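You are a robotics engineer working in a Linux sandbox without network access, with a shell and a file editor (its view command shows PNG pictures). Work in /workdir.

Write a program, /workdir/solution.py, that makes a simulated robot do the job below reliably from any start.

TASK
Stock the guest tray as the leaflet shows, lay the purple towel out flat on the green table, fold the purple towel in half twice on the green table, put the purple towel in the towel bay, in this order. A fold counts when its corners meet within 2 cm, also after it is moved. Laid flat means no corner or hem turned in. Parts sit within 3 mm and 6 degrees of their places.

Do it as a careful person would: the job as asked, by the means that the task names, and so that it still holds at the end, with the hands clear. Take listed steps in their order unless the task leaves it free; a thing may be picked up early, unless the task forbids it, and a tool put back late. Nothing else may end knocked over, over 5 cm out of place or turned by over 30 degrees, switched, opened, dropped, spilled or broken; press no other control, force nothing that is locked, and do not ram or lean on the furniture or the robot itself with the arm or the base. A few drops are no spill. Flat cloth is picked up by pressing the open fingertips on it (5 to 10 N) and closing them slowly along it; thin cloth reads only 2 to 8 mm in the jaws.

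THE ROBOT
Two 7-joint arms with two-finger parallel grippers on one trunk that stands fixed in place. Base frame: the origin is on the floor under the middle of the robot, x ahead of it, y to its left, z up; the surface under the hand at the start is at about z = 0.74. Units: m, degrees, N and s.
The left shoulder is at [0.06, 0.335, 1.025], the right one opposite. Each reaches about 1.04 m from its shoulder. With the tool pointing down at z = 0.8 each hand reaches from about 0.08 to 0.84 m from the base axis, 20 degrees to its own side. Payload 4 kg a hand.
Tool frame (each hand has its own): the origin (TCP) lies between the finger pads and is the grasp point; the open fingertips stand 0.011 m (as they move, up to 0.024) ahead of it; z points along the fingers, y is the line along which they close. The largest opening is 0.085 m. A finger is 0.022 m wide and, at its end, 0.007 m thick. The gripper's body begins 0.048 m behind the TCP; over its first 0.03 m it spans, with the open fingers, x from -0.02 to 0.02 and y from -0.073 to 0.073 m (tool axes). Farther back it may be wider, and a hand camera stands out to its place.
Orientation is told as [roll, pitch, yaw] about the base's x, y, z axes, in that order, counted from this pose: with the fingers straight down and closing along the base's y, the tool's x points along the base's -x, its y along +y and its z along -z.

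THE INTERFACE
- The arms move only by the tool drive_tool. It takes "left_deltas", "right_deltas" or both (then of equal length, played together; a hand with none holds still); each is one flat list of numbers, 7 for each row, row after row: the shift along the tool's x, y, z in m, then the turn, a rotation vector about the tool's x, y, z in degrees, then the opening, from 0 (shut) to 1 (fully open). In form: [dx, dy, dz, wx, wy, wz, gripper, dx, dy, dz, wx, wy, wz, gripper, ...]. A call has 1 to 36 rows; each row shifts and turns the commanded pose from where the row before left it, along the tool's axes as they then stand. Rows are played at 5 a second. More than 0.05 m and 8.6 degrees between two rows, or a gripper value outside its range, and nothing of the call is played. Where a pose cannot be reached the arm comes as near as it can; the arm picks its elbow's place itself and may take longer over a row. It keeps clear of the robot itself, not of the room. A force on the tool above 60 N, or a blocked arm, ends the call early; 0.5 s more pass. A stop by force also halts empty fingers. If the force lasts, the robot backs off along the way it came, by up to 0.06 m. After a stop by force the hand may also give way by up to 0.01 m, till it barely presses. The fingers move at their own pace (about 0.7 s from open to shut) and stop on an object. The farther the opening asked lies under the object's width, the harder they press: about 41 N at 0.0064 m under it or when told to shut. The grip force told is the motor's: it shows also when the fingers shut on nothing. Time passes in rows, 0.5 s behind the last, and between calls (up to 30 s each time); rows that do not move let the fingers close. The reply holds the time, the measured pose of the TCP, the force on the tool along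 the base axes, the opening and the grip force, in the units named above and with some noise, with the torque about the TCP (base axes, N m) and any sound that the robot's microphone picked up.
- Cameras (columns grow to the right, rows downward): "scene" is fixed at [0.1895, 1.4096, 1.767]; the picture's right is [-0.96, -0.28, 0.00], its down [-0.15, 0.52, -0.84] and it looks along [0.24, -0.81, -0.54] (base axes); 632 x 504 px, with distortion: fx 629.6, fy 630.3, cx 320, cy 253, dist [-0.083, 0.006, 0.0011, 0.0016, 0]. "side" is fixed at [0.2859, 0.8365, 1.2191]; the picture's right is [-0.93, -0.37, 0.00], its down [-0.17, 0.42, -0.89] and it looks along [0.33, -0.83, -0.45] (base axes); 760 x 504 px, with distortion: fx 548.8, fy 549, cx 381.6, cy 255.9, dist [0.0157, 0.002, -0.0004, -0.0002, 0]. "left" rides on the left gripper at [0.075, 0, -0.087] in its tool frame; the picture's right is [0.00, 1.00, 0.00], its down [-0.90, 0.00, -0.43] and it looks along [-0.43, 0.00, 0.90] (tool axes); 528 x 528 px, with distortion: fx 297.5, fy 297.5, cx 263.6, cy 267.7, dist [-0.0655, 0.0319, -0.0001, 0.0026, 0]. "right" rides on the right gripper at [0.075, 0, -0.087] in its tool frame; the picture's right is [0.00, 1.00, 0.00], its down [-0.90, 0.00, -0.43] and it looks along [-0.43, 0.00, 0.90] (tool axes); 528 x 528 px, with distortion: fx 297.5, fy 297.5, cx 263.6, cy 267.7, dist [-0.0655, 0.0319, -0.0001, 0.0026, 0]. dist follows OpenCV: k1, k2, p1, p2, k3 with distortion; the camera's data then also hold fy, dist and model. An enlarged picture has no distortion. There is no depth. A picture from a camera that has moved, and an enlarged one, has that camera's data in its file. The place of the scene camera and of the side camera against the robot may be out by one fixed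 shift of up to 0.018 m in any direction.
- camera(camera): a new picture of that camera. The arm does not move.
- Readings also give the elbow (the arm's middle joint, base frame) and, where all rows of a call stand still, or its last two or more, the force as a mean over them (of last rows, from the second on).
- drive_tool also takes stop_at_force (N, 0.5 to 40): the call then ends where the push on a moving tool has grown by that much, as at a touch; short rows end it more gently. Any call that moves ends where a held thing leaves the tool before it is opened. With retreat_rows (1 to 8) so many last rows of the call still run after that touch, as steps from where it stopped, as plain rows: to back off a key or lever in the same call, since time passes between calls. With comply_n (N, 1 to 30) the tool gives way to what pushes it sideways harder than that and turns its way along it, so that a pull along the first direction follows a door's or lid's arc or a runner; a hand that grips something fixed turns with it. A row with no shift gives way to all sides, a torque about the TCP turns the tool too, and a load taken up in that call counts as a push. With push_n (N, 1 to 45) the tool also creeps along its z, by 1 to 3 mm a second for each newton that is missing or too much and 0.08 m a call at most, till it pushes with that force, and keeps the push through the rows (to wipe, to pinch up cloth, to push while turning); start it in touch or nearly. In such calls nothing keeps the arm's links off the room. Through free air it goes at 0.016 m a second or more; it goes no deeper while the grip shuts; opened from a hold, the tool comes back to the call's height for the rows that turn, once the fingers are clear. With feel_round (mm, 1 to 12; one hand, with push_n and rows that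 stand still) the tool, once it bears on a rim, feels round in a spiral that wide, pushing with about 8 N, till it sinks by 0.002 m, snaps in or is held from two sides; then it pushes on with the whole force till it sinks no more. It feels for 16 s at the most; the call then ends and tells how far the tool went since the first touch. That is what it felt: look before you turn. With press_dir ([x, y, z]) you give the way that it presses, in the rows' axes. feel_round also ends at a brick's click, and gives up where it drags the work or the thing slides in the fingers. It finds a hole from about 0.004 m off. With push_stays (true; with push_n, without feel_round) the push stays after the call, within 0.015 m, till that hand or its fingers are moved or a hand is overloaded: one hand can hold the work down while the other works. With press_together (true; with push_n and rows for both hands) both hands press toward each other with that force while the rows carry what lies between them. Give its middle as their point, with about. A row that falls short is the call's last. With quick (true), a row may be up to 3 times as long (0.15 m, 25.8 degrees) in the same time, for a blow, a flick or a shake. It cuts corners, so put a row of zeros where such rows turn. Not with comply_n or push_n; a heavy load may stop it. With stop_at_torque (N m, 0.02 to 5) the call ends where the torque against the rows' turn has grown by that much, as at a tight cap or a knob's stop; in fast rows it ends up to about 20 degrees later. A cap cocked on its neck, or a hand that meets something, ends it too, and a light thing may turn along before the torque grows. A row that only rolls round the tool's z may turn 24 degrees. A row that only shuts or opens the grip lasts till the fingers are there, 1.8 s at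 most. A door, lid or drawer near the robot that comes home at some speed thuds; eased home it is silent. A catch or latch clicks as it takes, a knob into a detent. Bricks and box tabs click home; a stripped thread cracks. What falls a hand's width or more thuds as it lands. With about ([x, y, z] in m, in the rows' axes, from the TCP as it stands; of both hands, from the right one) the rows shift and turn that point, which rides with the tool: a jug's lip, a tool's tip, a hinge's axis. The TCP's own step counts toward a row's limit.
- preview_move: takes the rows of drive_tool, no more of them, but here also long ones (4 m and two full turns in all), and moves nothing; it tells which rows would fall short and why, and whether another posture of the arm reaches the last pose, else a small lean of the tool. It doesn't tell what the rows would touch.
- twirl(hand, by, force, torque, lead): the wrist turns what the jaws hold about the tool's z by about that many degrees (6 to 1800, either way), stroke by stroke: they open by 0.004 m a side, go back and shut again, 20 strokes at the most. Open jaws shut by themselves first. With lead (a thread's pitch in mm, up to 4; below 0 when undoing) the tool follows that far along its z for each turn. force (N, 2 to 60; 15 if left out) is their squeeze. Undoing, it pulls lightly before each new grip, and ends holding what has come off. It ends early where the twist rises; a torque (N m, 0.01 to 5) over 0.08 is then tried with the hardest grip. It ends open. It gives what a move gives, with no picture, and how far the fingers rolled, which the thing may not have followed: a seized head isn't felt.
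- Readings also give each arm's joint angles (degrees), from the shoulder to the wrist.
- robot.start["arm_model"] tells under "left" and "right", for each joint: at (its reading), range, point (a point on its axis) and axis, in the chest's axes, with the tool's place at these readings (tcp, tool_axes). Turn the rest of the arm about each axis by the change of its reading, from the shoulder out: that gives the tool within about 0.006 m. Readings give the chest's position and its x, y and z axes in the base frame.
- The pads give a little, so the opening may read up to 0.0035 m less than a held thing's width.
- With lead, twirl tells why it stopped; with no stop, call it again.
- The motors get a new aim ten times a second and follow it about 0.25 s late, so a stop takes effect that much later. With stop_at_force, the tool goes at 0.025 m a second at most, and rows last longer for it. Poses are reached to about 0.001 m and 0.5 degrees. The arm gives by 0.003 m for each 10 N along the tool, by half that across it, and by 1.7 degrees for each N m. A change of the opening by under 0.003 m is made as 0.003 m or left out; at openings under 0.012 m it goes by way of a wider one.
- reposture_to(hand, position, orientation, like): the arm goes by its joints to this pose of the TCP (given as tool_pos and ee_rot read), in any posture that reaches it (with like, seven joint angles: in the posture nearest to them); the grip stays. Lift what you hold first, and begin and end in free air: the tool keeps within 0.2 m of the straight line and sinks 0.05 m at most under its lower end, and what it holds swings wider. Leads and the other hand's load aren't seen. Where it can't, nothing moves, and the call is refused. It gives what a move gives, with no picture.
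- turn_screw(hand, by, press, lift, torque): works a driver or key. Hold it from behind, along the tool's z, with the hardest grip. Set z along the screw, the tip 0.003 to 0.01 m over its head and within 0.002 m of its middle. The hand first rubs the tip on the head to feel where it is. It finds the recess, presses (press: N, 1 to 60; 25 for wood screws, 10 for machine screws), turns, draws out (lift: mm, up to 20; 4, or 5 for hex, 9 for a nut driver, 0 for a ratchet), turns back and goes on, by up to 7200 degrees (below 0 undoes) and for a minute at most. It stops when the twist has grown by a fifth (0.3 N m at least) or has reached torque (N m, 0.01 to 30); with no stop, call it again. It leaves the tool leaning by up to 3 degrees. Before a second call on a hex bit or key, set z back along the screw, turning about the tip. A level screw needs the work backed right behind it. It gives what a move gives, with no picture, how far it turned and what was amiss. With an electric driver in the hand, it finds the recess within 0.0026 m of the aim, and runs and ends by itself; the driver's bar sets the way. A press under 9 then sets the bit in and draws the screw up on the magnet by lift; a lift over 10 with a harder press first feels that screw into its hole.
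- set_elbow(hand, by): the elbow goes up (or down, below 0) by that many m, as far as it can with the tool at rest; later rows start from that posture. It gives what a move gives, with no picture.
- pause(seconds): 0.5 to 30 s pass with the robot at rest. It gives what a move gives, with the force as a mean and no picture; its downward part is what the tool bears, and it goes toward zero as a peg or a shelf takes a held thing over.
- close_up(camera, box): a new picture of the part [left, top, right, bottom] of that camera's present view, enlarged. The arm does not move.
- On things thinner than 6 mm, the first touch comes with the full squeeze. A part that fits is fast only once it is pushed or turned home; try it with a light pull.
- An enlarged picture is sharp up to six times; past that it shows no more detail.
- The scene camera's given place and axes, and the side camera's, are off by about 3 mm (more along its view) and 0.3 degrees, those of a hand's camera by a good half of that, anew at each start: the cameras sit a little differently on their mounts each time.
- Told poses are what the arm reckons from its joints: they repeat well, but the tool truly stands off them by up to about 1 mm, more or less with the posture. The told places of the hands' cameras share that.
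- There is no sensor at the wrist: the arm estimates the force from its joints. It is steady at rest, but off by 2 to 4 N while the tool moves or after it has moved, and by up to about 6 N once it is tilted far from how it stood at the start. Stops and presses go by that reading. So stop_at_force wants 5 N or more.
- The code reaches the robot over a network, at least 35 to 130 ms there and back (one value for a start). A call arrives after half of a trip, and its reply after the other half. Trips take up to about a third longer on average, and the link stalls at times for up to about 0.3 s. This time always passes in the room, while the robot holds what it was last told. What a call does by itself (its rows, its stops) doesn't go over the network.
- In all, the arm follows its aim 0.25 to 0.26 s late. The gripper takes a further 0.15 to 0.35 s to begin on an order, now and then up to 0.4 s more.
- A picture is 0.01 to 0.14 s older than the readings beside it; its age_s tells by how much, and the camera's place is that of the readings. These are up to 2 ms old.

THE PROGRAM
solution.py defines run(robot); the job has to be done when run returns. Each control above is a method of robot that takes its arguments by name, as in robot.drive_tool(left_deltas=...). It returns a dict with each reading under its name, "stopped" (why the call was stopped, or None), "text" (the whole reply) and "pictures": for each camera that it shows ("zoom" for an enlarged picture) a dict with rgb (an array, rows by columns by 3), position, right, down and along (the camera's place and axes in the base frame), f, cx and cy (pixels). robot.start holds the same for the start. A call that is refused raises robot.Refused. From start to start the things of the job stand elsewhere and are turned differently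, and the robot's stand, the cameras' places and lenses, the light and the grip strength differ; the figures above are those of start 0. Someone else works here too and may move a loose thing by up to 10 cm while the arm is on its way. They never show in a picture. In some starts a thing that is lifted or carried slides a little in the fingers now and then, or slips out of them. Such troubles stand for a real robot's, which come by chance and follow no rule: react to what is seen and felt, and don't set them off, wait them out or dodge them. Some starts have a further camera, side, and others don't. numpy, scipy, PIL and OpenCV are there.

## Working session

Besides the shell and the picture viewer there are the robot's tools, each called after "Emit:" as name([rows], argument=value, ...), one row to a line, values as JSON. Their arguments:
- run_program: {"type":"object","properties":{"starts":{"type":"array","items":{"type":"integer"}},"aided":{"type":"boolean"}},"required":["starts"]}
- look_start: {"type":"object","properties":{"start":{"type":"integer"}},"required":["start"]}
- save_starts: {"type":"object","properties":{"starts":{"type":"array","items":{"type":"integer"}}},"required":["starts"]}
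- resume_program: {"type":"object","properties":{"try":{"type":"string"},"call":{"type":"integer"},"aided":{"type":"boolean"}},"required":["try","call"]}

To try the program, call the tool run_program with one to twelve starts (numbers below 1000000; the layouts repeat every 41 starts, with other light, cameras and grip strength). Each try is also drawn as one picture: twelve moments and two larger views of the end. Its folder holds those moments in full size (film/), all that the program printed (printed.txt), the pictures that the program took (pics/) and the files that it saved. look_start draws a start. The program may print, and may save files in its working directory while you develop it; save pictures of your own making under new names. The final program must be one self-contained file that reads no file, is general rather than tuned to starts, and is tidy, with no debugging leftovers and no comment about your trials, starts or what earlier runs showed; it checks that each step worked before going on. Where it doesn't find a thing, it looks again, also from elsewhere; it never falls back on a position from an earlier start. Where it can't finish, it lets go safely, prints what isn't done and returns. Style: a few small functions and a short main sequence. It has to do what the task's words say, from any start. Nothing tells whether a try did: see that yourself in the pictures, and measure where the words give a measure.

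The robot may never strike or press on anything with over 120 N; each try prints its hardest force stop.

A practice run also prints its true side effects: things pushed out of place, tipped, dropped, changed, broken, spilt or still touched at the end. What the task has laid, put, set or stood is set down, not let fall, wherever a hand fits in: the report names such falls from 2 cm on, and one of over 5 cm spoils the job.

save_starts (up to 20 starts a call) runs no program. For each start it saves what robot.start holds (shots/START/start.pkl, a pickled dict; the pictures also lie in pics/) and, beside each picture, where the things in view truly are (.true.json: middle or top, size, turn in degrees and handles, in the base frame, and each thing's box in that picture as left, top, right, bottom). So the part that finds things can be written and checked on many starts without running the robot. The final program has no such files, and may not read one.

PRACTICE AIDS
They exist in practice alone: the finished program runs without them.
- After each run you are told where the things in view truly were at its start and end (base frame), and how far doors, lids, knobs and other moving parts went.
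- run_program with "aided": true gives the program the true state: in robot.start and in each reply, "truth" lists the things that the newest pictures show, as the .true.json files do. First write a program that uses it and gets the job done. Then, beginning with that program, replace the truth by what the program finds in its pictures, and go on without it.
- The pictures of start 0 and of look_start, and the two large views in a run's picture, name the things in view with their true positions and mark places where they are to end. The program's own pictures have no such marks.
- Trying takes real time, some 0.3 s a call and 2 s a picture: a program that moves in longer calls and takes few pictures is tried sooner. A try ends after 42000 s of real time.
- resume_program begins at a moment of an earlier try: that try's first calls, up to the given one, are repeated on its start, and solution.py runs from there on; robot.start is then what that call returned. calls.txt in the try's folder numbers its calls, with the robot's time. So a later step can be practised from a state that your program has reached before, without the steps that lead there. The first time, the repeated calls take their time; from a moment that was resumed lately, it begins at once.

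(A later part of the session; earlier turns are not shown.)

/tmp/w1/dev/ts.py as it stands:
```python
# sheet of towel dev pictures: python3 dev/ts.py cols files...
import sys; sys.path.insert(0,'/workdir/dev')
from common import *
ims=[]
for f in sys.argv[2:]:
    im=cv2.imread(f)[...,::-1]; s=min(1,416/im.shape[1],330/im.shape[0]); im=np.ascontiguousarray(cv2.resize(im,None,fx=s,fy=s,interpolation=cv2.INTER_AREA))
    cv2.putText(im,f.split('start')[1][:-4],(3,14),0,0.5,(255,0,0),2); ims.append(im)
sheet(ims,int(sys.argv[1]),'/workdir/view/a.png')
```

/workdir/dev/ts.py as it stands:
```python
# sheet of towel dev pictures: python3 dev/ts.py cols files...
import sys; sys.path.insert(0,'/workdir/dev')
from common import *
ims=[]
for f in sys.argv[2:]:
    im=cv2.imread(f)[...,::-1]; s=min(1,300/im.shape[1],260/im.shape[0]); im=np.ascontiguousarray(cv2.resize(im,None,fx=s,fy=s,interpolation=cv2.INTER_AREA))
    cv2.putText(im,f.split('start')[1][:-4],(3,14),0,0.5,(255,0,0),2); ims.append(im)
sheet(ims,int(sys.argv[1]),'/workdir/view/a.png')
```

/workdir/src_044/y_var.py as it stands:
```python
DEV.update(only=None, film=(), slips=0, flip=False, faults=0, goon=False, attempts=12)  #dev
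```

Emit:
run_program(starts=[10,15,35,27,22,24,39], aided=true)

```text
start 10: the program ran to its end; ended at 144 s after 70 calls; force stops 0; side effects: none; picture: runs/051_start10/film.png
truly, at the start (base frame, m): guest tray middle [0.731, -0.587, 0.753], turned 29.0 degrees; green rinsing cup middle [0.409, 0.241, 0.784], turned 68.0 degrees; green cup lid middle [0.501, 0.226, 0.761], turned -89.0 degrees; shampoo bottle middle [0.674, 0.116, 0.79], turned -89.0 degrees; body wash bottle middle [0.604, 0.114, 0.79], turned -89.0 degrees; white soap dish middle [0.42, 0.127, 0.756], turned -46.0 degrees; yellow soap bar middle [0.524, 0.127, 0.759], turned -89.0 degrees; toothbrush box middle [0.675, 0.251, 0.827], turned -89.0 degrees; toothbrush box middle [0.677, 0.191, 0.827], turned -89.0 degrees; purple towel middle [0.646, -0.116, 0.754], its own corners [[0.778, 0.001, 0.743], [0.534, 0.058, 0.744], [0.526, -0.233, 0.743], [0.722, -0.293, 0.758]], 63% lying open; green table top [0.77, -0.15, 0.74], turned -90.0 degrees; towel bay top [0.765, -0.649, 0.745], turned 29.0 degrees; grey parts board middle [0.557, 0.173, 0.753], turned -89.0 degrees
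truly, at the end (base frame, m): guest tray middle [0.731, -0.587, 0.753], turned 29.0 degrees; green rinsing cup middle [0.409, 0.241, 0.784], turned 68.0 degrees; green cup lid middle [0.501, 0.226, 0.761], turned -89.0 degrees; shampoo bottle middle [0.674, 0.116, 0.79], turned -89.0 degrees; body wash bottle middle [0.604, 0.114, 0.79], turned -89.0 degrees; white soap dish middle [0.42, 0.127, 0.756], turned -46.0 degrees; yellow soap bar middle [0.524, 0.127, 0.759], turned -89.0 degrees; toothbrush box middle [0.675, 0.251, 0.827], turned -89.0 degrees; toothbrush box middle [0.677, 0.191, 0.827], turned -89.0 degrees; purple towel middle [0.769, -0.658, 0.758], its own corners [[0.732, -0.758, 0.759], [0.735, -0.754, 0.765], [0.734, -0.762, 0.748], [0.74, -0.762, 0.754]], 27% lying open; green table top [0.77, -0.15, 0.74], turned -90.0 degrees; towel bay top [0.765, -0.649, 0.745], turned 29.0 degrees; grey parts board middle [0.557, 0.173, 0.753], turned -89.0 degrees

start 15: the program ran to its end; ended at 177 s after 76 calls; force stops 0; side effects: none; picture: runs/051_start15/film.png
truly, at the start (base frame, m): guest tray middle [0.744, -0.578, 0.753], turned 39.0 degrees; green rinsing cup middle [0.608, 0.287, 0.784], turned -90.0 degrees; green cup lid middle [0.518, 0.288, 0.761], turned -90.0 degrees; shampoo bottle middle [0.687, 0.171, 0.79], turned -90.0 degrees; body wash bottle middle [0.617, 0.172, 0.79], turned -90.0 degrees; white soap dish middle [0.407, 0.177, 0.754], turned 158.0 degrees; yellow soap bar middle [0.432, 0.306, 0.759], turned -104.0 degrees; toothbrush box middle [0.693, 0.306, 0.827], turned -90.0 degrees; toothbrush box middle [0.692, 0.246, 0.827], turned -90.0 degrees; purple towel middle [0.582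, -0.121, 0.754], its own corners [[0.709, 0.002, 0.743], [0.462, 0.048, 0.744], [0.468, -0.244, 0.743], [0.666, -0.294, 0.758]], 62% lying open; green table top [0.77, -0.1, 0.74], turned -90.0 degrees; towel bay top [0.788, -0.633, 0.745], turned 39.0 degrees
truly, at the end (base frame, m): guest tray middle [0.744, -0.578, 0.753], turned 39.0 degrees; green rinsing cup middle [0.608, 0.287, 0.784], turned -90.0 degrees; green cup lid middle [0.518, 0.288, 0.761], turned -90.0 degrees; shampoo bottle middle [0.687, 0.171, 0.79], turned -90.0 degrees; body wash bottle middle [0.617, 0.172, 0.79], turned -90.0 degrees; white soap dish middle [0.407, 0.177, 0.754], turned 158.0 degrees; yellow soap bar middle [0.432, 0.306, 0.759], turned -104.0 degrees; toothbrush box middle [0.693, 0.306, 0.827], turned -90.0 degrees; toothbrush box middle [0.692, 0.246, 0.827], turned -90.0 degrees; purple towel middle [0.789, -0.641, 0.759], its own corners [[0.777, -0.744, 0.757], [0.777, -0.74, 0.769], [0.769, -0.755, 0.748], [0.762, -0.735, 0.754]], 28% lying open; green table top [0.77, -0.1, 0.74], turned -90.0 degrees; towel bay top [0.788, -0.633, 0.745], turned 39.0 degrees; grey parts board middle [0.572, 0.232, 0.753], turned -90.0 degrees

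start 35: the program ran to its end; ended at 206 s after 94 calls; force stops 0; side effects: none; picture: runs/051_start35/film.png
truly, at the start (base frame, m): guest tray middle [0.745, -0.462, 0.753], turned 106.0 degrees; green rinsing cup middle [0.412, 0.356, 0.784], turned -70.0 degrees; green cup lid middle [0.499, 0.355, 0.761], turned -87.0 degrees; shampoo bottle middle [0.675, 0.248, 0.79], turned -87.0 degrees; body wash bottle middle [0.605, 0.245, 0.79], turned -87.0 degrees; white soap dish middle [0.434, 0.249, 0.756], turned 37.0 degrees; yellow soap bar middle [0.524, 0.256, 0.759], turned -87.0 degrees; toothbrush box middle [0.673, 0.383, 0.827], turned -87.0 degrees; toothbrush box middle [0.676, 0.323, 0.827], turned -87.0 degrees; purple towel middle [0.568, -0.036, 0.754], its own corners [[0.662, 0.114, 0.743], [0.411, 0.1, 0.744], [0.486, -0.182, 0.743], [0.69, -0.184, 0.758]], 63% lying open; green table top [0.77, -0.05, 0.74], turned -90.0 degrees; towel bay top [0.812, -0.442, 0.745], turned 106.0 degrees; grey parts board middle [0.557, 0.303, 0.753], turned -87.0 degrees
truly, at the end (base frame, m): guest tray middle [0.745, -0.462, 0.753], turned 106.0 degrees; green rinsing cup middle [0.412, 0.356, 0.784], turned -70.0 degrees; green cup lid middle [0.499, 0.355, 0.761], turned -87.0 degrees; shampoo bottle middle [0.675, 0.248, 0.79], turned -87.0 degrees; body wash bottle middle [0.605, 0.245, 0.79], turned -87.0 degrees; white soap dish middle [0.434, 0.249, 0.756], turned 37.0 degrees; yellow soap bar middle [0.524, 0.256, 0.759], turned -87.0 degrees; toothbrush box middle [0.673, 0.383, 0.827], turned -87.0 degrees; toothbrush box middle [0.676, 0.323, 0.827], turned -87.0 degrees; purple towel middle [0.813,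 -0.449, 0.759], its own corners [[0.749, -0.539, 0.758], [0.757, -0.54, 0.764], [0.747, -0.531, 0.748], [0.749, -0.533, 0.753]], 26% lying open; green table top [0.77, -0.05, 0.74], turned -90.0 degrees; towel bay top [0.812, -0.442, 0.745], turned 106.0 degrees; grey parts board middle [0.557, 0.303, 0.753], turned -87.0 degrees
truly, parts that move: brown carton back bottom flap turns from 90 (shut) to 0 (open) degrees: 0 at the start, 0 to 0 on the way, 0 at the end; brown carton right bottom flap turns from 90 (shut) to 0 (open) degrees: -0 at the start, -0 to -0 on the way, -0 at the end; brown carton front bottom flap turns from 90 (shut) to 0 (open) degrees: 0 at the start, 0 to 0 on the way, 0 at the end; brown carton left bottom flap turns from 90 (shut) to 0 (open) degrees: 0 at the start, 0 to 0 on the way, 0 at the end

start 27: the program ran to its end; ended at 177 s after 76 calls; force stops 0; side effects: none; picture: runs/051_start27/film.png
truly, at the start (base frame, m): guest tray middle [0.469, -0.39, 0.753], turned -104.0 degrees; green rinsing cup middle [0.283, 0.397, 0.784], turned 32.0 degrees; green cup lid middle [0.365, 0.355, 0.761], turned -90.0 degrees; shampoo bottle middle [0.535, 0.24, 0.79], turned -90.0 degrees; body wash bottle middle [0.465, 0.24, 0.79], turned -90.0 degrees; white soap dish middle [0.278, 0.238, 0.756], turned -40.0 degrees; yellow soap bar middle [0.385, 0.255, 0.759], turned -90.0 degrees; toothbrush box middle [0.54, 0.375, 0.827], turned -90.0 degrees; toothbrush box middle [0.54, 0.315, 0.827], turned -90.0 degrees; purple towel middle [0.461, -0.049, 0.754], its own corners [[0.597, 0.065, 0.743], [0.353, 0.128, 0.744], [0.338, -0.163, 0.743], [0.533, -0.227, 0.758]], 63% lying open; green table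 top [0.62, -0.05, 0.74], turned -90.0 degrees; towel bay top [0.401, -0.374, 0.745], turned -104.0 degrees; grey parts board middle [0.42, 0.3, 0.753], turned -90.0 degrees
truly, at the end (base frame, m): guest tray middle [0.469, -0.39, 0.753], turned -104.0 degrees; green rinsing cup middle [0.283, 0.397, 0.784], turned 32.0 degrees; green cup lid middle [0.365, 0.355, 0.761], turned -90.0 degrees; shampoo bottle middle [0.535, 0.24, 0.79], turned -90.0 degrees; body wash bottle middle [0.465, 0.24, 0.79], turned -90.0 degrees; white soap dish middle [0.278, 0.238, 0.756], turned -40.0 degrees; yellow soap bar middle [0.385, 0.255, 0.759], turned -90.0 degrees; toothbrush box middle [0.54, 0.375, 0.827], turned -90.0 degrees; toothbrush box middle [0.54, 0.315, 0.827], turned -90.0 degrees; purple towel middle [0.398, -0.382, 0.758], its own corners [[0.305, -0.435, 0.754], [0.307, -0.434, 0.767], [0.308, -0.443, 0.748], [0.308, -0.423, 0.753]], 26% lying open; green table top [0.62, -0.05, 0.74], turned -90.0 degrees; towel bay top [0.401, -0.374, 0.745], turned -104.0 degrees; grey parts board middle [0.42, 0.3, 0.753], turned -90.0 degrees

start 22: the program ran to its end; ended at 161 s after 76 calls; force stops 0; side effects: none; picture: runs/051_start22/film.png
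truly, at the start (base frame, m): guest tray middle [0.551, -0.539, 0.753], turned -63.0 degrees; green rinsing cup middle [0.513, 0.298, 0.784], turned -95.0 degrees; green cup lid middle [0.424, 0.306, 0.761], turned -95.0 degrees; shampoo bottle middle [0.359, 0.235, 0.79], turned 139.0 degrees; body wash bottle middle [0.513, 0.183, 0.79], turned -95.0 degrees; white soap dish middle [0.337, 0.149, 0.755], turned -58.0 degrees; yellow soap bar middle [0.435, 0.205, 0.759], turned -95.0 degrees; toothbrush box middle [0.6, 0.31, 0.827], turned -95.0 degrees; toothbrush box middle [0.594, 0.251, 0.827], turned -95.0 degrees; purple towel middle [0.511, -0.099, 0.754], its own corners [[0.647, 0.015, 0.743], [0.403, 0.078, 0.744], [0.388, -0.213, 0.743], [0.583, -0.277, 0.758]], 63% lying open; green table top [0.67, -0.1, 0.74], turned -90.0 degrees; towel bay top [0.489, -0.571, 0.745], turned -63.0 degrees; grey parts board middle [0.474, 0.247, 0.753], turned -95.0 degrees
truly, at the end (base frame, m): guest tray middle [0.551, -0.539, 0.753], turned -63.0 degrees; green rinsing cup middle [0.513, 0.298, 0.784], turned -95.0 degrees; green cup lid middle [0.424, 0.306, 0.761], turned -95.0 degrees; shampoo bottle middle [0.359, 0.235, 0.79], turned 139.0 degrees; body wash bottle middle [0.513, 0.183, 0.79], turned -95.0 degrees; white soap dish middle [0.337, 0.149, 0.755], turned -58.0 degrees; yellow soap bar middle [0.435, 0.205, 0.759], turned -95.0 degrees; toothbrush box middle [0.6, 0.31, 0.827], turned -95.0 degrees; toothbrush box middle [0.594, 0.251, 0.827], turned -95.0 degrees; purple towel middle [0.49, -0.576, 0.759], its own corners [[0.455, -0.678, 0.758], [0.45, -0.672, 0.767], [0.458, -0.672, 0.748], [0.461, -0.681, 0.754]], 27% lying open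; green table top [0.67, -0.1, 0.74], turned -90.0 degrees; towel bay top [0.489, -0.571, 0.745], turned -63.0 degrees; grey parts board middle [0.474, 0.247, 0.753], turned -95.0 degrees
truly, parts that move: brown carton back bottom flap turns from 90 (shut) to 0 (open) degrees: 0 at the start, 0 to 0 on the way, 0 at the end; brown carton back wall turns from 90 (shut) to 0 (open) degrees: 178 at the start, 178 to 178 on the way, 178 at the end; brown carton right bottom flap turns from 90 (shut) to 0 (open) degrees: -0 at the start, -0 to -0 on the way, -0 at the end; brown carton front bottom flap turns from 90 (shut) to 0 (open) degrees: 0 at the start, 0 to 0 on the way, 0 at the end; brown carton left bottom flap turns from 90 (shut) to 0 (open) degrees: 0 at the start, 0 to 0 on the way, 0 at the end

start 24: the program ran to its end; ended at 164 s after 76 calls; force stops 0; side effects: none; picture: runs/051_start24/film.png
truly, at the start (base frame, m): guest tray middle [0.671, -0.319, 0.753], turned -96.0 degrees; green rinsing cup middle [0.656, 0.382, 0.784], turned -88.0 degrees; green cup lid middle [0.566, 0.379, 0.761], turned -88.0 degrees; shampoo bottle middle [0.74, 0.269, 0.79], turned -88.0 degrees; body wash bottle middle [0.67, 0.267, 0.79], turned -88.0 degrees; white soap dish middle [0.454, 0.365, 0.754], turned 130.0 degrees; yellow soap bar middle [0.487, 0.259, 0.759], turned 75.0 degrees; toothbrush box middle [0.741, 0.404, 0.827], turned -88.0 degrees; toothbrush box middle [0.742, 0.344, 0.827], turned -88.0 degrees; purple towel middle [0.626, 0.012, 0.754], its own corners [[0.787, 0.085, 0.743], [0.571, 0.213, 0.744], [0.476, -0.063, 0.743], [0.645, -0.178, 0.758]], 63% lying open; green table top [0.82, 0.0, 0.74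], turned -90.0 degrees; towel bay top [0.601, -0.311, 0.745], turned -96.0 degrees; grey parts board middle [0.623, 0.326, 0.753], turned -88.0 degrees
truly, at the end (base frame, m): guest tray middle [0.671, -0.319, 0.753], turned -96.0 degrees; green rinsing cup middle [0.656, 0.382, 0.784], turned -88.0 degrees; green cup lid middle [0.566, 0.379, 0.761], turned -88.0 degrees; shampoo bottle middle [0.74, 0.269, 0.79], turned -88.0 degrees; body wash bottle middle [0.67, 0.267, 0.79], turned -88.0 degrees; white soap dish middle [0.454, 0.365, 0.754], turned 130.0 degrees; yellow soap bar middle [0.487, 0.259, 0.759], turned 75.0 degrees; toothbrush box middle [0.741, 0.404, 0.827], turned -88.0 degrees; toothbrush box middle [0.742, 0.344, 0.827], turned -88.0 degrees; purple towel middle [0.6, -0.318, 0.758], its own corners [[0.513, -0.39, 0.755], [0.506, -0.375, 0.762], [0.52, -0.382, 0.748], [0.515, -0.377, 0.752]], 26% lying open; green table top [0.82, 0.0, 0.74], turned -90.0 degrees; towel bay top [0.601, -0.311, 0.745], turned -96.0 degrees; grey parts board middle [0.623, 0.326, 0.753], turned -88.0 degrees
truly, parts that move: brown carton back bottom flap turns from 90 (shut) to 0 (open) degrees: 0 at the start, 0 to 0 on the way, 0 at the end; brown carton front bottom flap turns from 90 (shut) to 0 (open) degrees: 0 at the start, 0 to 0 on the way, 0 at the end; brown carton right bottom flap turns from 90 (shut) to 0 (open) degrees: -0 at the start, -0 to -0 on the way, -0 at the end; brown carton left bottom flap turns from 90 (shut) to 0 (open) degrees: 0 at the start, 0 to 0 on the way, 0 at the end

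start 39: the program ran to its end; ended at 161 s after 70 calls; force stops 0; side effects: none; picture: runs/051_start39/film.png
truly, at the start (base frame, m): guest tray middle [0.629, -0.362, 0.753], turned 89.0 degrees; green rinsing cup middle [0.456, 0.401, 0.784], turned -92.0 degrees; green cup lid middle [0.298, 0.457, 0.76], turned 54.0 degrees; shampoo bottle middle [0.532, 0.284, 0.79], turned -92.0 degrees; body wash bottle middle [0.462, 0.286, 0.79], turned -92.0 degrees; white soap dish middle [0.272, 0.253, 0.756], turned 164.0 degrees; yellow soap bar middle [0.383, 0.303, 0.759], turned -92.0 degrees; toothbrush box middle [0.541, 0.418, 0.827], turned -92.0 degrees; toothbrush box middle [0.539, 0.358, 0.827], turned -92.0 degrees; purple towel middle [0.508, 0.014, 0.754], its own corners [[0.625, 0.146, 0.743], [0.376, 0.174, 0.744], [0.403, -0.117, 0.743], [0.604, -0.152, 0.758]], 62% lying open; green table top [0.62, 0.0, 0.74], turned -90.0 degrees; towel bay top [0.699, -0.363, 0.745], turned 89.0 degrees; grey parts board middle [0.419, 0.347, 0.753], turned -92.0 degrees; leaflet middle [0.797, 0.042, 0.873], turned -80.0 degrees
truly, at the end (base frame, m): guest tray middle [0.629, -0.362, 0.753], turned 89.0 degrees; green rinsing cup middle [0.456, 0.401, 0.784], turned -92.0 degrees; green cup lid middle [0.298, 0.457, 0.76], turned 54.0 degrees; shampoo bottle middle [0.532, 0.284, 0.79], turned -92.0 degrees; body wash bottle middle [0.462, 0.286, 0.79], turned -92.0 degrees; white soap dish middle [0.272, 0.253, 0.756], turned 164.0 degrees; yellow soap bar middle [0.383, 0.303, 0.759], turned -92.0 degrees; toothbrush box middle [0.541, 0.418, 0.827], turned -92.0 degrees; toothbrush box middle [0.539, 0.358, 0.827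], turned -92.0 degrees; purple towel middle [0.7, -0.367, 0.758], its own corners [[0.618, -0.438, 0.757], [0.624, -0.44, 0.765], [0.631, -0.44, 0.748], [0.623, -0.443, 0.754]], 25% lying open; green table top [0.62, 0.0, 0.74], turned -90.0 degrees; towel bay top [0.699, -0.363, 0.745], turned 89.0 degrees; grey parts board middle [0.419, 0.347, 0.753], turned -92.0 degrees
```

```bash
cd /workdir && python3 dev/tx.py 051; grep -h -E "in bay|Trouble|stopped" runs/051_start*/log.txt | cut -c1-150; for d in runs/051_start*; do for k in look _in stowed; do ls $d/t*$k.jpg 2>/dev/null | tail -1; done; done > /tmp/l.txt; python3 dev/ts.py 6 $(cat /tmp/l.txt); python3 -c "
import cv2; a=cv2.imread('view/a.png'); cv2.imwrite('view/a.png',cv2.resize(a,None,fx=0.75,fy=0.75,interpolation=cv2.INTER_AREA))"
```

```text
051_10  d1 T0 r1  AB,DC   2, 15  -2, -2 | aim  -5, 13 | ABD   6,  2   0,  3   4, -2 zB 21 [ 7  7] | bay   0, -4  -5, -7  -5,  3 zB 20 [ 8  9] 
051_15  d2 T0 r1  AB,DC   0, 12   1,-10 | aim  -2,  6 | ABD   5,  2   0, -2   4, -9 zB 26 [11 11] | bay -13, -4 -16, -7  -7,-20 zB 24 [21 21] 
051_22  d2 T0 l1  AB,DC   0, 13   1, -4 | aim  -1,  5 | ABD   7, -2   2, -6   4, -4 zB 24 [ 6  7] | bay   5,  4   7, -4   1,  9 zB 22 [ 9 14] 
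051_24  d2 T0 l1  AB,DC  -3, 14   3,-12 | aim   3,  6 | ABD   7,  1   9, -6   5,-12 zB 19 [13 13] | bay   6,  9  15, -5   6, -4 zB 17 [16 16] 
051_27  d2 T0 r1  AB,DC  -3,  9   1, -8 | aim   1,  6 | ABD   4,  6   0,  0   4, -8 zB 22 [14 14] | bay   5, -7   3, -8   5,-19 zB 22 [19 19] 
051_35  d4 T0 l1  AB,DC   4, 15   1, -6 | aim  -4,  5 | ABD   6, 10  -2, 13   2, -6 zB 16 [16 19] | bay   0,  8  -7, 12  -1,  2 zB 19 [13 13] 
051_39  d1 T0 r1  AB,DC   3, 16   3, -2 | aim  -3,  9 | ABD   6,  3  -2,  4   5, -1 zB 21 [ 7  8] | bay  13, -2   7,  0   8,  3 zB 20 [ 8 13] 
[69 141 981] in bay [-85, -100, -5] [87, 72, -5]
[75 175 1169] in bay [-93, -101, -5] [90, 75, -5]
[75 159 1137] in bay [-79, -86, -5] [90, 83, -5]
[75 161 1115] in bay [-75, -89, -5] [91, 82, -5]
[75 174 1189] in bay [-73, -87, -5] [89, 86, -5]
[93 203 1455] in bay [-95, -92, -5] [76, 89, -5]
[69 158 1023] in bay [-84, -87, -5] [76, 85, -5]
```

View /workdir/view/a.png

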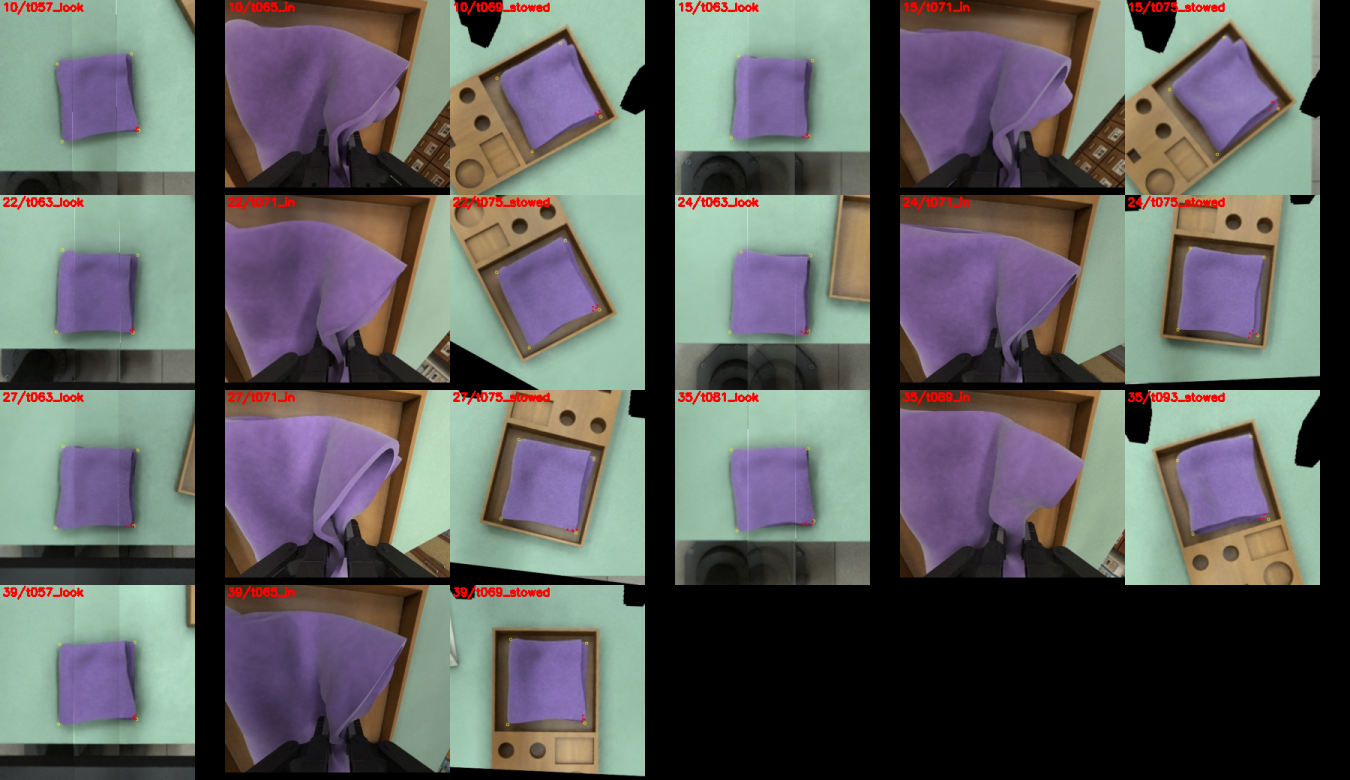

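```bash
cd /workdir; wc -l src/*.py; cat build.sh; cat src/y_var.py; cat src/h_towel.py
```

```text
   108 src/a_geometry.py
   158 src/b_motion.py
   112 src/c_shapes.py
   318 src/d_vision.py
   228 src/e_scene.py
   259 src/f_planning.py
   325 src/g_parts.py
   401 src/h_towel.py
    69 src/y_dev.py
     6 src/y_var.py
    66 src/z_main.py
  2050 total
#!/bin/bash
# dev build: all sources; "./build.sh final" strips the dev lines and files
cd /workdir
if [ "$1" = final ]; then cat $(ls src/*.py | grep -v '/y_') | grep -v '#dev$' > solution.py; else cat src/*.py > solution.py; fi
python3 -c "import solution" && wc -l solution.py
DEV.update({'only': ('towel',), 'film': (), 'slips': 0, 'flip': False, 'faults': 0, 'goon': False, 'attempts': 2, 'own': ('turned', 'in')})  #dev
VAR = {}  #dev
def choose(scene):  #dev
    per, keys = {}, {}  #dev
    here = [*scene.arms.latest['left_tool_pos'], *scene.arms.latest['right_tool_pos']]  #dev
    if per: s = min(keys, key=lambda s: distance(keys[s], here)); VAR.update(per[s]); note('VAR', per[s])  #dev

# ---------------------------------------------------------------- the towel

SIDE, LAYER = 0.317, 0.006
BITE = 0.05  # how far the jaws are open when they come down on an edge
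OUTSIDE = 0.004  # how far outside an edge the outer finger comes down
FLAP = 0.045  # how far a pinched edge unrolls when it is let go
SKEWS = (0.016, -0.003)  # how far the left and the right corner are led to the right in the first fold
EXTRA_LEANS = sorted((max(along, -2 * along) + 3 * abs(across), along, across)
                     for along in range(-30, 41, 5) for across in range(-18, 19, 6))
PACKET = Shape([prism(175, 100, 0, 0, 120)], [], None, 180)  # the folded towel, hanging from the jaws


@dataclass
class Outline:
    """The towel from above. Its corners run far left, near left, near right, far right."""
    corners: np.ndarray
    area: float
    rim: np.ndarray

    @property
    def middle(self):
        return self.corners.mean(0)

    @property
    def lengths(self):
        return np.linalg.norm(self.corners - np.roll(self.corners, -1, axis=0), axis=1)

    def ends(self, side):
        return self.corners[side % 4], self.corners[(side + 1) % 4]

    def outward(self, side):
        first, last = self.ends(side)
        return np.cross(unit(last - first), Z)

    def edge(self, point, outward):
        """How far out the towel reaches on a finger's breadth, along the line through a point."""
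        near = self.rim[abs((self.rim - point) @ np.cross(Z, outward)) < 0.011]
        return point + outward * ((near - point) @ outward).max()

    def shown_in(self, view, height):
        """Whether the towel still ends here, as far as the view tells."""
        inward = 0.012 * unit(self.middle - self.rim)
        inside, outside = self.rim + Z * height + inward, self.rim + Z * height - inward
        purple = view.coloured(TOWEL_COLOUR)
        agree = (sample(purple, view.project(inside)) - sample(purple, view.project(outside)))[view.sees(inside) & view.sees(outside)]
        note('shown', len(agree), round(float(agree.mean()), 2))  #dev
        return agree.sum() >= 0.6 * len(agree)

    def measures(self, depth, width, tolerance):
        """Whether it is a full rectangle of this size."""
        diagonals = np.linalg.norm(self.corners[:2] - self.corners[2:], axis=1)
        return (abs(self.lengths - (depth, width, depth, width)).max() < tolerance and np.ptp(diagonals) < 2 * tolerance
                and abs(self.area - depth * width) < tolerance * (depth + width))


LEFT, NEAR, RIGHT, FAR = range(4)


@dataclass
class Pinch:
    """One hand's hold on an edge of the towel: the outer finger comes down beside it, the inner one on it."""
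    hand: Hand
    edge: np.ndarray
    outward: np.ndarray
    sense: int  # on which side the hand's camera is
    width: float
    layers: int = 1

    def tool(self, tips, outward=None, tilt=0):
        """The pose with the shut fingertips at this point."""
        outward = self.outward if outward is None else outward
        return backed(tool_pose(tips, heading(outward) + 90 * self.sense, np.cross(Z, outward) * tilt), tip_ahead(0))

    @property
    def flap(self):
        """How much of the towel comes into the jaws."""
        return self.width - OUTSIDE

    def closing(self, width):
        """The pose at this opening with the inner finger on its spot and the outer one low over the table."""
        tilt = np.radians(5 * self.layers)
        tilt = min(tilt, 0.003 * self.layers / max(width, 0.001))
        inner = self.edge - self.outward * self.flap + Z * (0.0035 * self.layers)
        middle = inner + (self.outward * np.cos(tilt) - Z * np.sin(tilt)) * width / 2
        return backed(self.tool(middle, tilt=np.degrees(tilt)), tip_ahead(width) - tip_ahead(0))

    @property
    def start(self):
        return self.closing(self.width)


def sharpened(corner, neighbours, rim):
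    """Where the two edges meet that run from a rounded corner toward its neighbours."""
    normals, offsets = [], []
    for neighbour in neighbours:
        along = unit(neighbour - corner)
        ahead, aside = (rim - corner) @ along, (rim - corner) @ (-along[1], along[0])
        near = rim[(0.008 < ahead) & (ahead < 0.045) & (abs(aside) < 0.007)]
        if len(near) < 10:
            return corner
        normals.append(np.linalg.svd(near - near.mean(0))[2][1])
        offsets.append(normals[-1] @ near.mean(0))
    meeting = np.linalg.lstsq(normals, offsets, rcond=None)[0]
    return meeting if distance(meeting, corner) < 0.008 else corner


def trace(scene, views, height):
    """The outline, in these views, of the towel with its edges at this height."""
    steps = np.arange(-0.3, 0.3, 0.001)
    points = GRID[scene.towel].mean(0) + steps[:, None, None] * X + steps[:, None] * Y + height * Z
    patch = largest(overhead(views, [view.coloured(TOWEL_COLOUR) for view in views], points) > 0.6)
    if patch.sum() < 5000:
        raise Trouble('the towel is not to be seen')
    patch = ndimage.binary_fill_holes(patch)
    rim = points[ndimage.binary_dilation(patch) & ~patch][:, :2]
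    hull = cv2.approxPolyDP(cv2.convexHull(np.float32(rim)), 0.001, True)[:, 0]
    rough = np.array(max(itertools.combinations(hull, 4), key=lambda four: cv2.contourArea(np.array(four))), float)
    rough = np.roll(rough, -rough.sum(1).argmax(), axis=0)
    corners = [sharpened(rough[i], rough[[i - 1, i - 3]], rim) for i in range(4)]
    return Outline(np.insert(corners, 2, TABLE, axis=1), patch.sum() * 1e-6, np.insert(rim, 2, TABLE, axis=1))


def look_at_towel(scene, layers):
    """Look down on the towel with both cameras."""
    for _ in range(2):
        if not scene.towel.any():
            raise Trouble('the towel is not to be seen')
        middle = GRID[scene.towel].mean(0)
        for hand in scene.arms.hands:
            over = tool_pose(flat(middle) + (0, 0.145 * hand.side, 1.06), 90 * hand.side)
            travel(scene, hand, within_reach(hand, over), JAWS)
        scene.arms.play()
        views = [scene.look(hand) for hand in scene.arms.hands]
        scene.map_table(views)
        if scene.towel.any() and distance(GRID[scene.towel].mean(0), middle) < 0.06:
            break
    outline = trace(scene, views, LAYER * layers)
    tnote('look', outline, views)  #dev
    return outline


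def together(goals, stride=0.02):
    """Queue straight moves that the hands begin and end together."""
    rows = max(len(hand.path(hand.aim, hand.yaw, goal, stride)[0]) for hand, goal in goals.items())
    for hand, goal in goals.items():
        hand.go(goal, rows=rows)


def take(scene, pinches, outline=None):
    """Press the open fingertips down, and draw the outer finger in while the inner one holds still."""
    for pinch in pinches:
        travel(scene, pinch.hand, backed(pinch.start, 0.06), pinch.width)
    scene.arms.play()
    for pinch in pinches:
        pinch.hand.arrive()
    if outline and not outline.shown_in(scene.look(pinch.hand), LAYER * pinch.layers):
        raise Trouble('the towel is no longer where it was')
    together({pinch.hand: moved(pinch.start, 0.002 * Z) for pinch in pinches})
    scene.arms.play()
    for pinch in pinches:
        widths = pinch.width * np.clip(np.arange(13, -4, -1) / 11, 0, 1)
        offset = pinch.hand.aim @ inverse(pinch.start)
        for leading, width in zip(widths[1:], widths):
            pinch.hand.step(offset @ pinch.closing((leading + width) / 2), width)
    scene.arms.play(push_n=7)
    tnote('pinched', [(p.hand.name, p.hand.reading('width'), 'G%.1f' % p.hand.reading('grip_force'), p.hand.reading('force'), np.round(p.hand.aim[:3, 3], 4), round((p.edge - place(p.hand.aim, 0.024 * Z)) @ p.outward, 4), p.hand.reading('joint angles')) for p in pinches])  #dev
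    if not all(min(0.0026 * pinch.layers, 0.008) < pinch.hand.reading('width') < 0.012 + 0.003 * pinch.layers for pinch in pinches):
        raise Trouble('the fingers missed the towel')


def let_go(scene, hands, *strokes):
    """Open the jaws in strokes, each a shift of the hands and an opening, and rise."""
    for hand in hands:
        for shift, width in strokes:
            start, opening = hand.aim, max(hand.opening, hand.reading('width'))
            for part in (1 / 4, 2 / 4, 3 / 4, 1, 1):
                hand.step(within_reach(hand, moved(start, shift * part)), opening + (width - opening) * part)
        for rise, stride in ((0.03, 0.01), (0.05, 0.025)):
            hand.go(within_reach(hand, moved(hand.aim, rise * Z)), stride=stride)
    scene.arms.play()
    tnote('let go')  #dev


def unroll(scene, hands, onward):
    """Let go of an edge that has been turned over: it is curled up in the jaws, and has to unroll onward."""
    let_go(scene, hands, (-0.018 * onward, 0.043), (0.045 * onward + 0.004 * Z, 0.06))


def hem_pinches(scene, outline, side, insets, width):
    """Both hands' holds on the near or far hem, so far from its left and right end."""
    ends = sorted(outline.ends(side), key=lambda corner: -corner[1])
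    along, outward = unit(ends[0] - ends[1]), outline.outward(side)
    return [Pinch(hand, outline.edge(end - along * inset * hand.side, outward), outward, hand.side * int(np.sign(outward[0])), width)
            for hand, end, inset in zip(scene.arms.hands, ends, insets)]


def flat_spot(scene):
    """The pose of the square of table where the spread towel has most room and both hands reach it."""
    free = scene.table
    for thing in (scene.tray, scene.board, scene.leaflet):
        free = free & ~thing.covers(GRID)
    room = np.minimum(ndimage.distance_transform_edt(free) * CELL, 0.035)
    room += 0.1 * np.minimum(ndimage.distance_transform_edt(~scene.tray.covers(GRID)) * CELL, 0.1)
    middles, best = GRID[::2, ::2].reshape(-1, 3), (-np.inf, None)
    square = np.array([turn(Z, yaw) @ (0.5, at, 0) for yaw in range(0, 360, 90) for at in np.arange(-0.5, 0.5, 0.1)]) * SIDE
    for yaw in range(-20, 21, 5):
        worth = on_grid(room, middles[:, None] + square @ turn(Z, yaw).T).min(1) - 1e-4 * abs(yaw) - 0.02 * middles[:, 0]
        for hand in scene.arms.hands:
            far, near = (np.linalg.norm(flat(middles + turn(Z, yaw) @ (ahead, 0.13 * hand.side, 0) - hand.shoulder), axis=1)
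                         for ahead in (0.14, -0.12))
            worth -= np.maximum(far - 0.7, 0) + np.maximum(0.29 - near, 0)
        best = max(best, (worth.max(), pose(middles[worth.argmax()], turn(Z, yaw))), key=by_score)
    note('flat spot', round(best[0], 4), show(best[1]))  #dev
    return best[1]


def draw_out(scene, outline, lift):
    """Take the near hem with both hands and draw the towel out over the table, if need be after lifting it clear."""
    spot, insets = flat_spot(scene), (0.02, 0.02) if lift else (0.06, 0.016)
    pinches = hem_pinches(scene, outline, NEAR, insets, BITE if lift else 0.047)
    take(scene, pinches)
    span = min(distance(pinches[0].edge, pinches[1].edge) + 0.01, SIDE - sum(insets) - 0.004)
    hanging = SIDE - BITE

    def carry(back, height, stride):
        tips = [(SIDE / 2 - back, (insets[1] - insets[0] + span * hand.side) / 2, height) for hand in scene.arms.hands]
        together({pinch.hand: within_reach(pinch.hand, pinch.tool(place(spot, tip), -spot[:3, 0], 90 * max(height - 0.03, 0)))
                  for pinch, tip in zip(pinches, tips)}, stride)

    together({pinch.hand: moved(pinch.hand.aim, 0.02 * Z) for pinch in pinches}, 0.01)
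    if lift:
        carry(SIDE / 2 - place(inverse(spot), outline.middle)[0], hanging + 0.03, 0.025)
        carry(-0.015, hanging + 0.03, 0.025)
        carry(-0.015, hanging + 0.01, 0.025)
        carry(hanging - 0.025, 0.03, 0.02)
    carry(hanging, 0.03, 0.012)
    carry(hanging, 0.015, 0.012)
    scene.arms.play()
    tnote('laid')  #dev
    let_go(scene, scene.arms.hands, (0 * Z, 0.05))


def lay_flat(scene):
    """Draw the towel out till it lies flat, and tell its outline."""
    for attempt in range(5):
        outline = look_at_towel(scene, 1)
        if outline.measures(SIDE, SIDE, 0.018):
            return outline
        draw_out(scene, outline, lift=attempt > 0)
    raise Trouble('the towel does not lie flat')


def turn_over(scene, pinches, targets, height):
    """Carry the pinched edge in an arc, till the fingertips stand over the targets at this height."""
    starts = [place(pinch.hand.aim, tip_ahead(0) * Z) for pinch in pinches]
    for angle in np.linspace(0, np.pi, 17)[1:]:
        part, rise = (1 - np.cos(angle)) / 2, Z * (0.105 * np.sin(angle) + height)
        together({pinch.hand: pinch.tool(start + ((target - start) * part + rise) * angle / np.pi)
                  for pinch, start, target in zip(pinches, starts, targets)}, 0.04)
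    scene.arms.play()
    tnote('turned')  #dev


def fold_toward(scene):
    """The first fold, once the towel lies flat: both hands lay the far hem on the near one.

    The upper layer goes a little to the right, since it gains on the lower one in the second fold.
    """
    outline = lay_flat(scene)
    scene.hem = outline.ends(NEAR)
    pinches = hem_pinches(scene, outline, FAR, (0.016, 0.016), BITE)
    take(scene, pinches, outline)
    onward = outline.outward(NEAR)
    right = np.cross(Z, onward)
    targets = [corner - onward * FLAP + right * (0.016 * hand.side + skew)
               for hand, corner, skew in zip(scene.arms.hands, outline.ends(NEAR), SKEWS)]
    turn_over(scene, pinches, targets, 0.022)
    unroll(scene, scene.arms.hands, onward)


def ease(obstacles, pinch, tools):
    """How well a hand gets to these poses: clear of everything, and well within its reach."""
    points = hand_points(round(1000 * pinch.width))
    gap = min(min(obstacles.gaps(place(tool, points))[1:], default=1) for tool in tools)
    _, spans, _, _, windings = zip(*map(pinch.hand.posture, tools))
    strain = 0.1 * max(max(spans) - 0.66, 0) + 1e-4 * max(np.abs(windings).max() - 120, 0)
    return min(gap, 0.02) - strain - sum(not pinch.hand.reaches(tool) for tool in tools)


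def near_corners(outline, hem):
    """Where the near corners of the folded strip lie, going by its outline and by where the lower hem lay before."""
    if max(np.linalg.norm(outline.rim - corner, axis=1).min() for corner in hem) > 0.018:
        hem = outline.ends(NEAR)
    leftward = unit(hem[0] - hem[1])
    onward = np.cross(Z, leftward)
    for corner, outward in zip(hem, (leftward, -leftward)):
        overhang = (outline.edge(corner - 0.025 * outward, onward) - corner) @ onward
        yield outline.edge(corner - 0.022 * onward, outward) + onward * (0.022 + min(overhang, overhang / 2))


def fold_across(scene):
    """The second fold: one hand lays the left end on the right one, so that the near corners meet."""
    outline = look_at_towel(scene, 2)
    if not outline.measures(SIDE / 2, SIDE, 0.04):
        raise Trouble('the towel is not folded in half')
    left, right = near_corners(outline, scene.hem)
    outward = unit(left - right)
    onward = np.cross(Z, outward)
    edge = outline.edge(left - onward * 0.067, outward)
    target = edge - outward * ((2 * edge - left - right) @ outward - FLAP + 0.006) - onward * 0.002
    options = [Pinch(hand, edge, outward, sense, BITE, 2) for hand in scene.arms.hands for sense in (1, -1)]
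    obstacles = Obstacles(scene)
    pinch = max(options, key=lambda option: ease(obstacles, option, [option.start, option.tool(target + 0.03 * Z)]))
    note('AIM', mm([left, right, edge, target]), pinch.hand.name, pinch.sense)  #dev
    park(scene, pinch.hand.other)
    take(scene, [pinch], outline)
    turn_over(scene, [pinch], [target], 0.034)
    unroll(scene, [pinch.hand], -outward)


def laying(pinch, outline, tips, outward, last_lean):
    """The poses that lay the hanging towel down till the fingertips are over a point, and what their leans cost."""
    hanging = (pinch.edge - outline.edge(pinch.edge, -pinch.outward)) @ pinch.outward - pinch.flap
    stations = [(-hanging, hanging + 0.05, 10, 1), (-hanging, hanging + 0.02, 10, 1), (-0.03, 0.045, 10, 1), (0, 0.025, last_lean, 5)]
    yaw, way, cost = heading(outward) + 90 * pinch.sense, [], 0
    for ahead, height, outward_lean, weight in stations:
        for awkwardness, along, across in EXTRA_LEANS:
            lean = (outward_lean + along) * np.cross(Z, outward) + across * outward
            tool = backed(tool_pose(tips + outward * ahead + Z * height, yaw, lean), tip_ahead(0))
            if pinch.hand.reaches(tool):
                break
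        way.append(tool)
        cost += weight * awkwardness
    return way, cost


def plan_stowing(scene, outline):
    """The best hold on the folded towel's open end, the way it then points in the bay, and the poses that lay it there.

    At the last the hand leans back over the towel, which lifts the lowest corners so that they fall with the others.
    """
    hand, obstacles = scene.arms.right, Obstacles(scene)
    outward = unit(np.mean(outline.ends(RIGHT), axis=0) - np.mean(outline.ends(LEFT), axis=0))
    edge = outline.edge(outline.middle + 0.015 * outline.outward(NEAR), outward)
    options = []
    for sense, quarter in itertools.product((1, -1), range(4)):
        pinch = Pinch(hand, edge, outward, sense, 0.07, 4)
        tips = (edge - outward * (pinch.flap - 0.008) - outline.middle) @ turn(Z, heading(outward))
        laid = scene.bay @ pose(rotation=turn(Z, 90 * quarter))
        way, leaning = laying(pinch, outline, place(laid, tips), laid[:3, 0], -20)
        turning = abs(hand.unwound(way[0]) - hand.unwound(pinch.start))
        options.append((ease(obstacles, pinch, [pinch.start, *way]) - 2e-5 * turning - 5e-5 * leaning, pinch, laid[:3, 0], way))
    note('stow options', [round(float(o[0]), 4) for o in options], [np.int32(yaw_and_lean(t)[1] @ pose(rotation=turn(Z, heading(max(options, key=by_score)[2])))[:3, :2]).tolist() for t in max(options, key=by_score)[3]])  #dev
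    return max(options, key=by_score)[1:]


def lies_in_bay(scene):
    """Look down on the bay, find the tray again, and tell whether the towel lies within the bay's walls."""
    hand, middle = scene.arms.right, scene.bay[:3, 3]
    travel(scene, hand, within_reach(hand, tool_pose(middle + 0.28 * Z, heading(middle - hand.shoulder))), JAWS).arrive()
    view = scene.look(hand)
    sight_tray(scene, view, BAY)
    if sample(view.coloured(TOWEL_COLOUR), view.project(place(scene.bay, loop(150, 150, 40, 15)))).mean() < 0.3:
        return False
    scene.map_table([view])
    outline = trace(scene, [view], 0.02)
    tnote('stowed', outline, [view])  #dev
    note('in bay', mm(place(inverse(scene.bay), outline.rim).min(0)), mm(place(inverse(scene.bay), outline.rim).max(0)))  #dev
    if abs(place(inverse(scene.bay), outline.rim)).max() > 0.106:
        raise Trouble('the towel lies over the wall of the bay')
    return True


def stow(scene):
    """Take the folded towel by its open end, which keeps the layers together, and lay it into the bay spine first."""
    hand = scene.arms.right
    if lies_in_bay(scene):
        return
    outline = look_at_towel(scene, 4)
    if not outline.measures(SIDE / 2, SIDE / 2, 0.035):
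        raise Trouble('the towel is not folded in half twice')
    pinch, onward, way = plan_stowing(scene, outline)
    park(scene, hand.other)
    take(scene, [pinch], outline)
    for tool in laying(pinch, outline, pinch.edge - pinch.outward * pinch.flap, pinch.outward, 10)[0][::-1]:
        hand.go(tool, stride=0.018)
    hand.play()
    tnote('lifted')  #dev
    hand.load, hand.held, scene.towel = Thing('towel', PACKET), np.eye(4), np.zeros_like(scene.towel)
    travel(scene, hand, way[0]).play()
    tnote('over')  #dev
    for tool in way[1:]:
        hand.go(tool, stride=0.015)
    hand.play()
    tnote('in', (hand.reading('width'), hand.reading('grip_force'), hand.reading('force')))  #dev
    hand.load = None
    let_go(scene, [hand], ((0.032 - hand.reading('width') / 2) * onward + 0.005 * Z, 0.06))
    note('bay', show(scene.bay), 'outward', np.round(onward, 2))  #dev
    if not lies_in_bay(scene):
        raise Trouble('the towel has not reached the bay')
```

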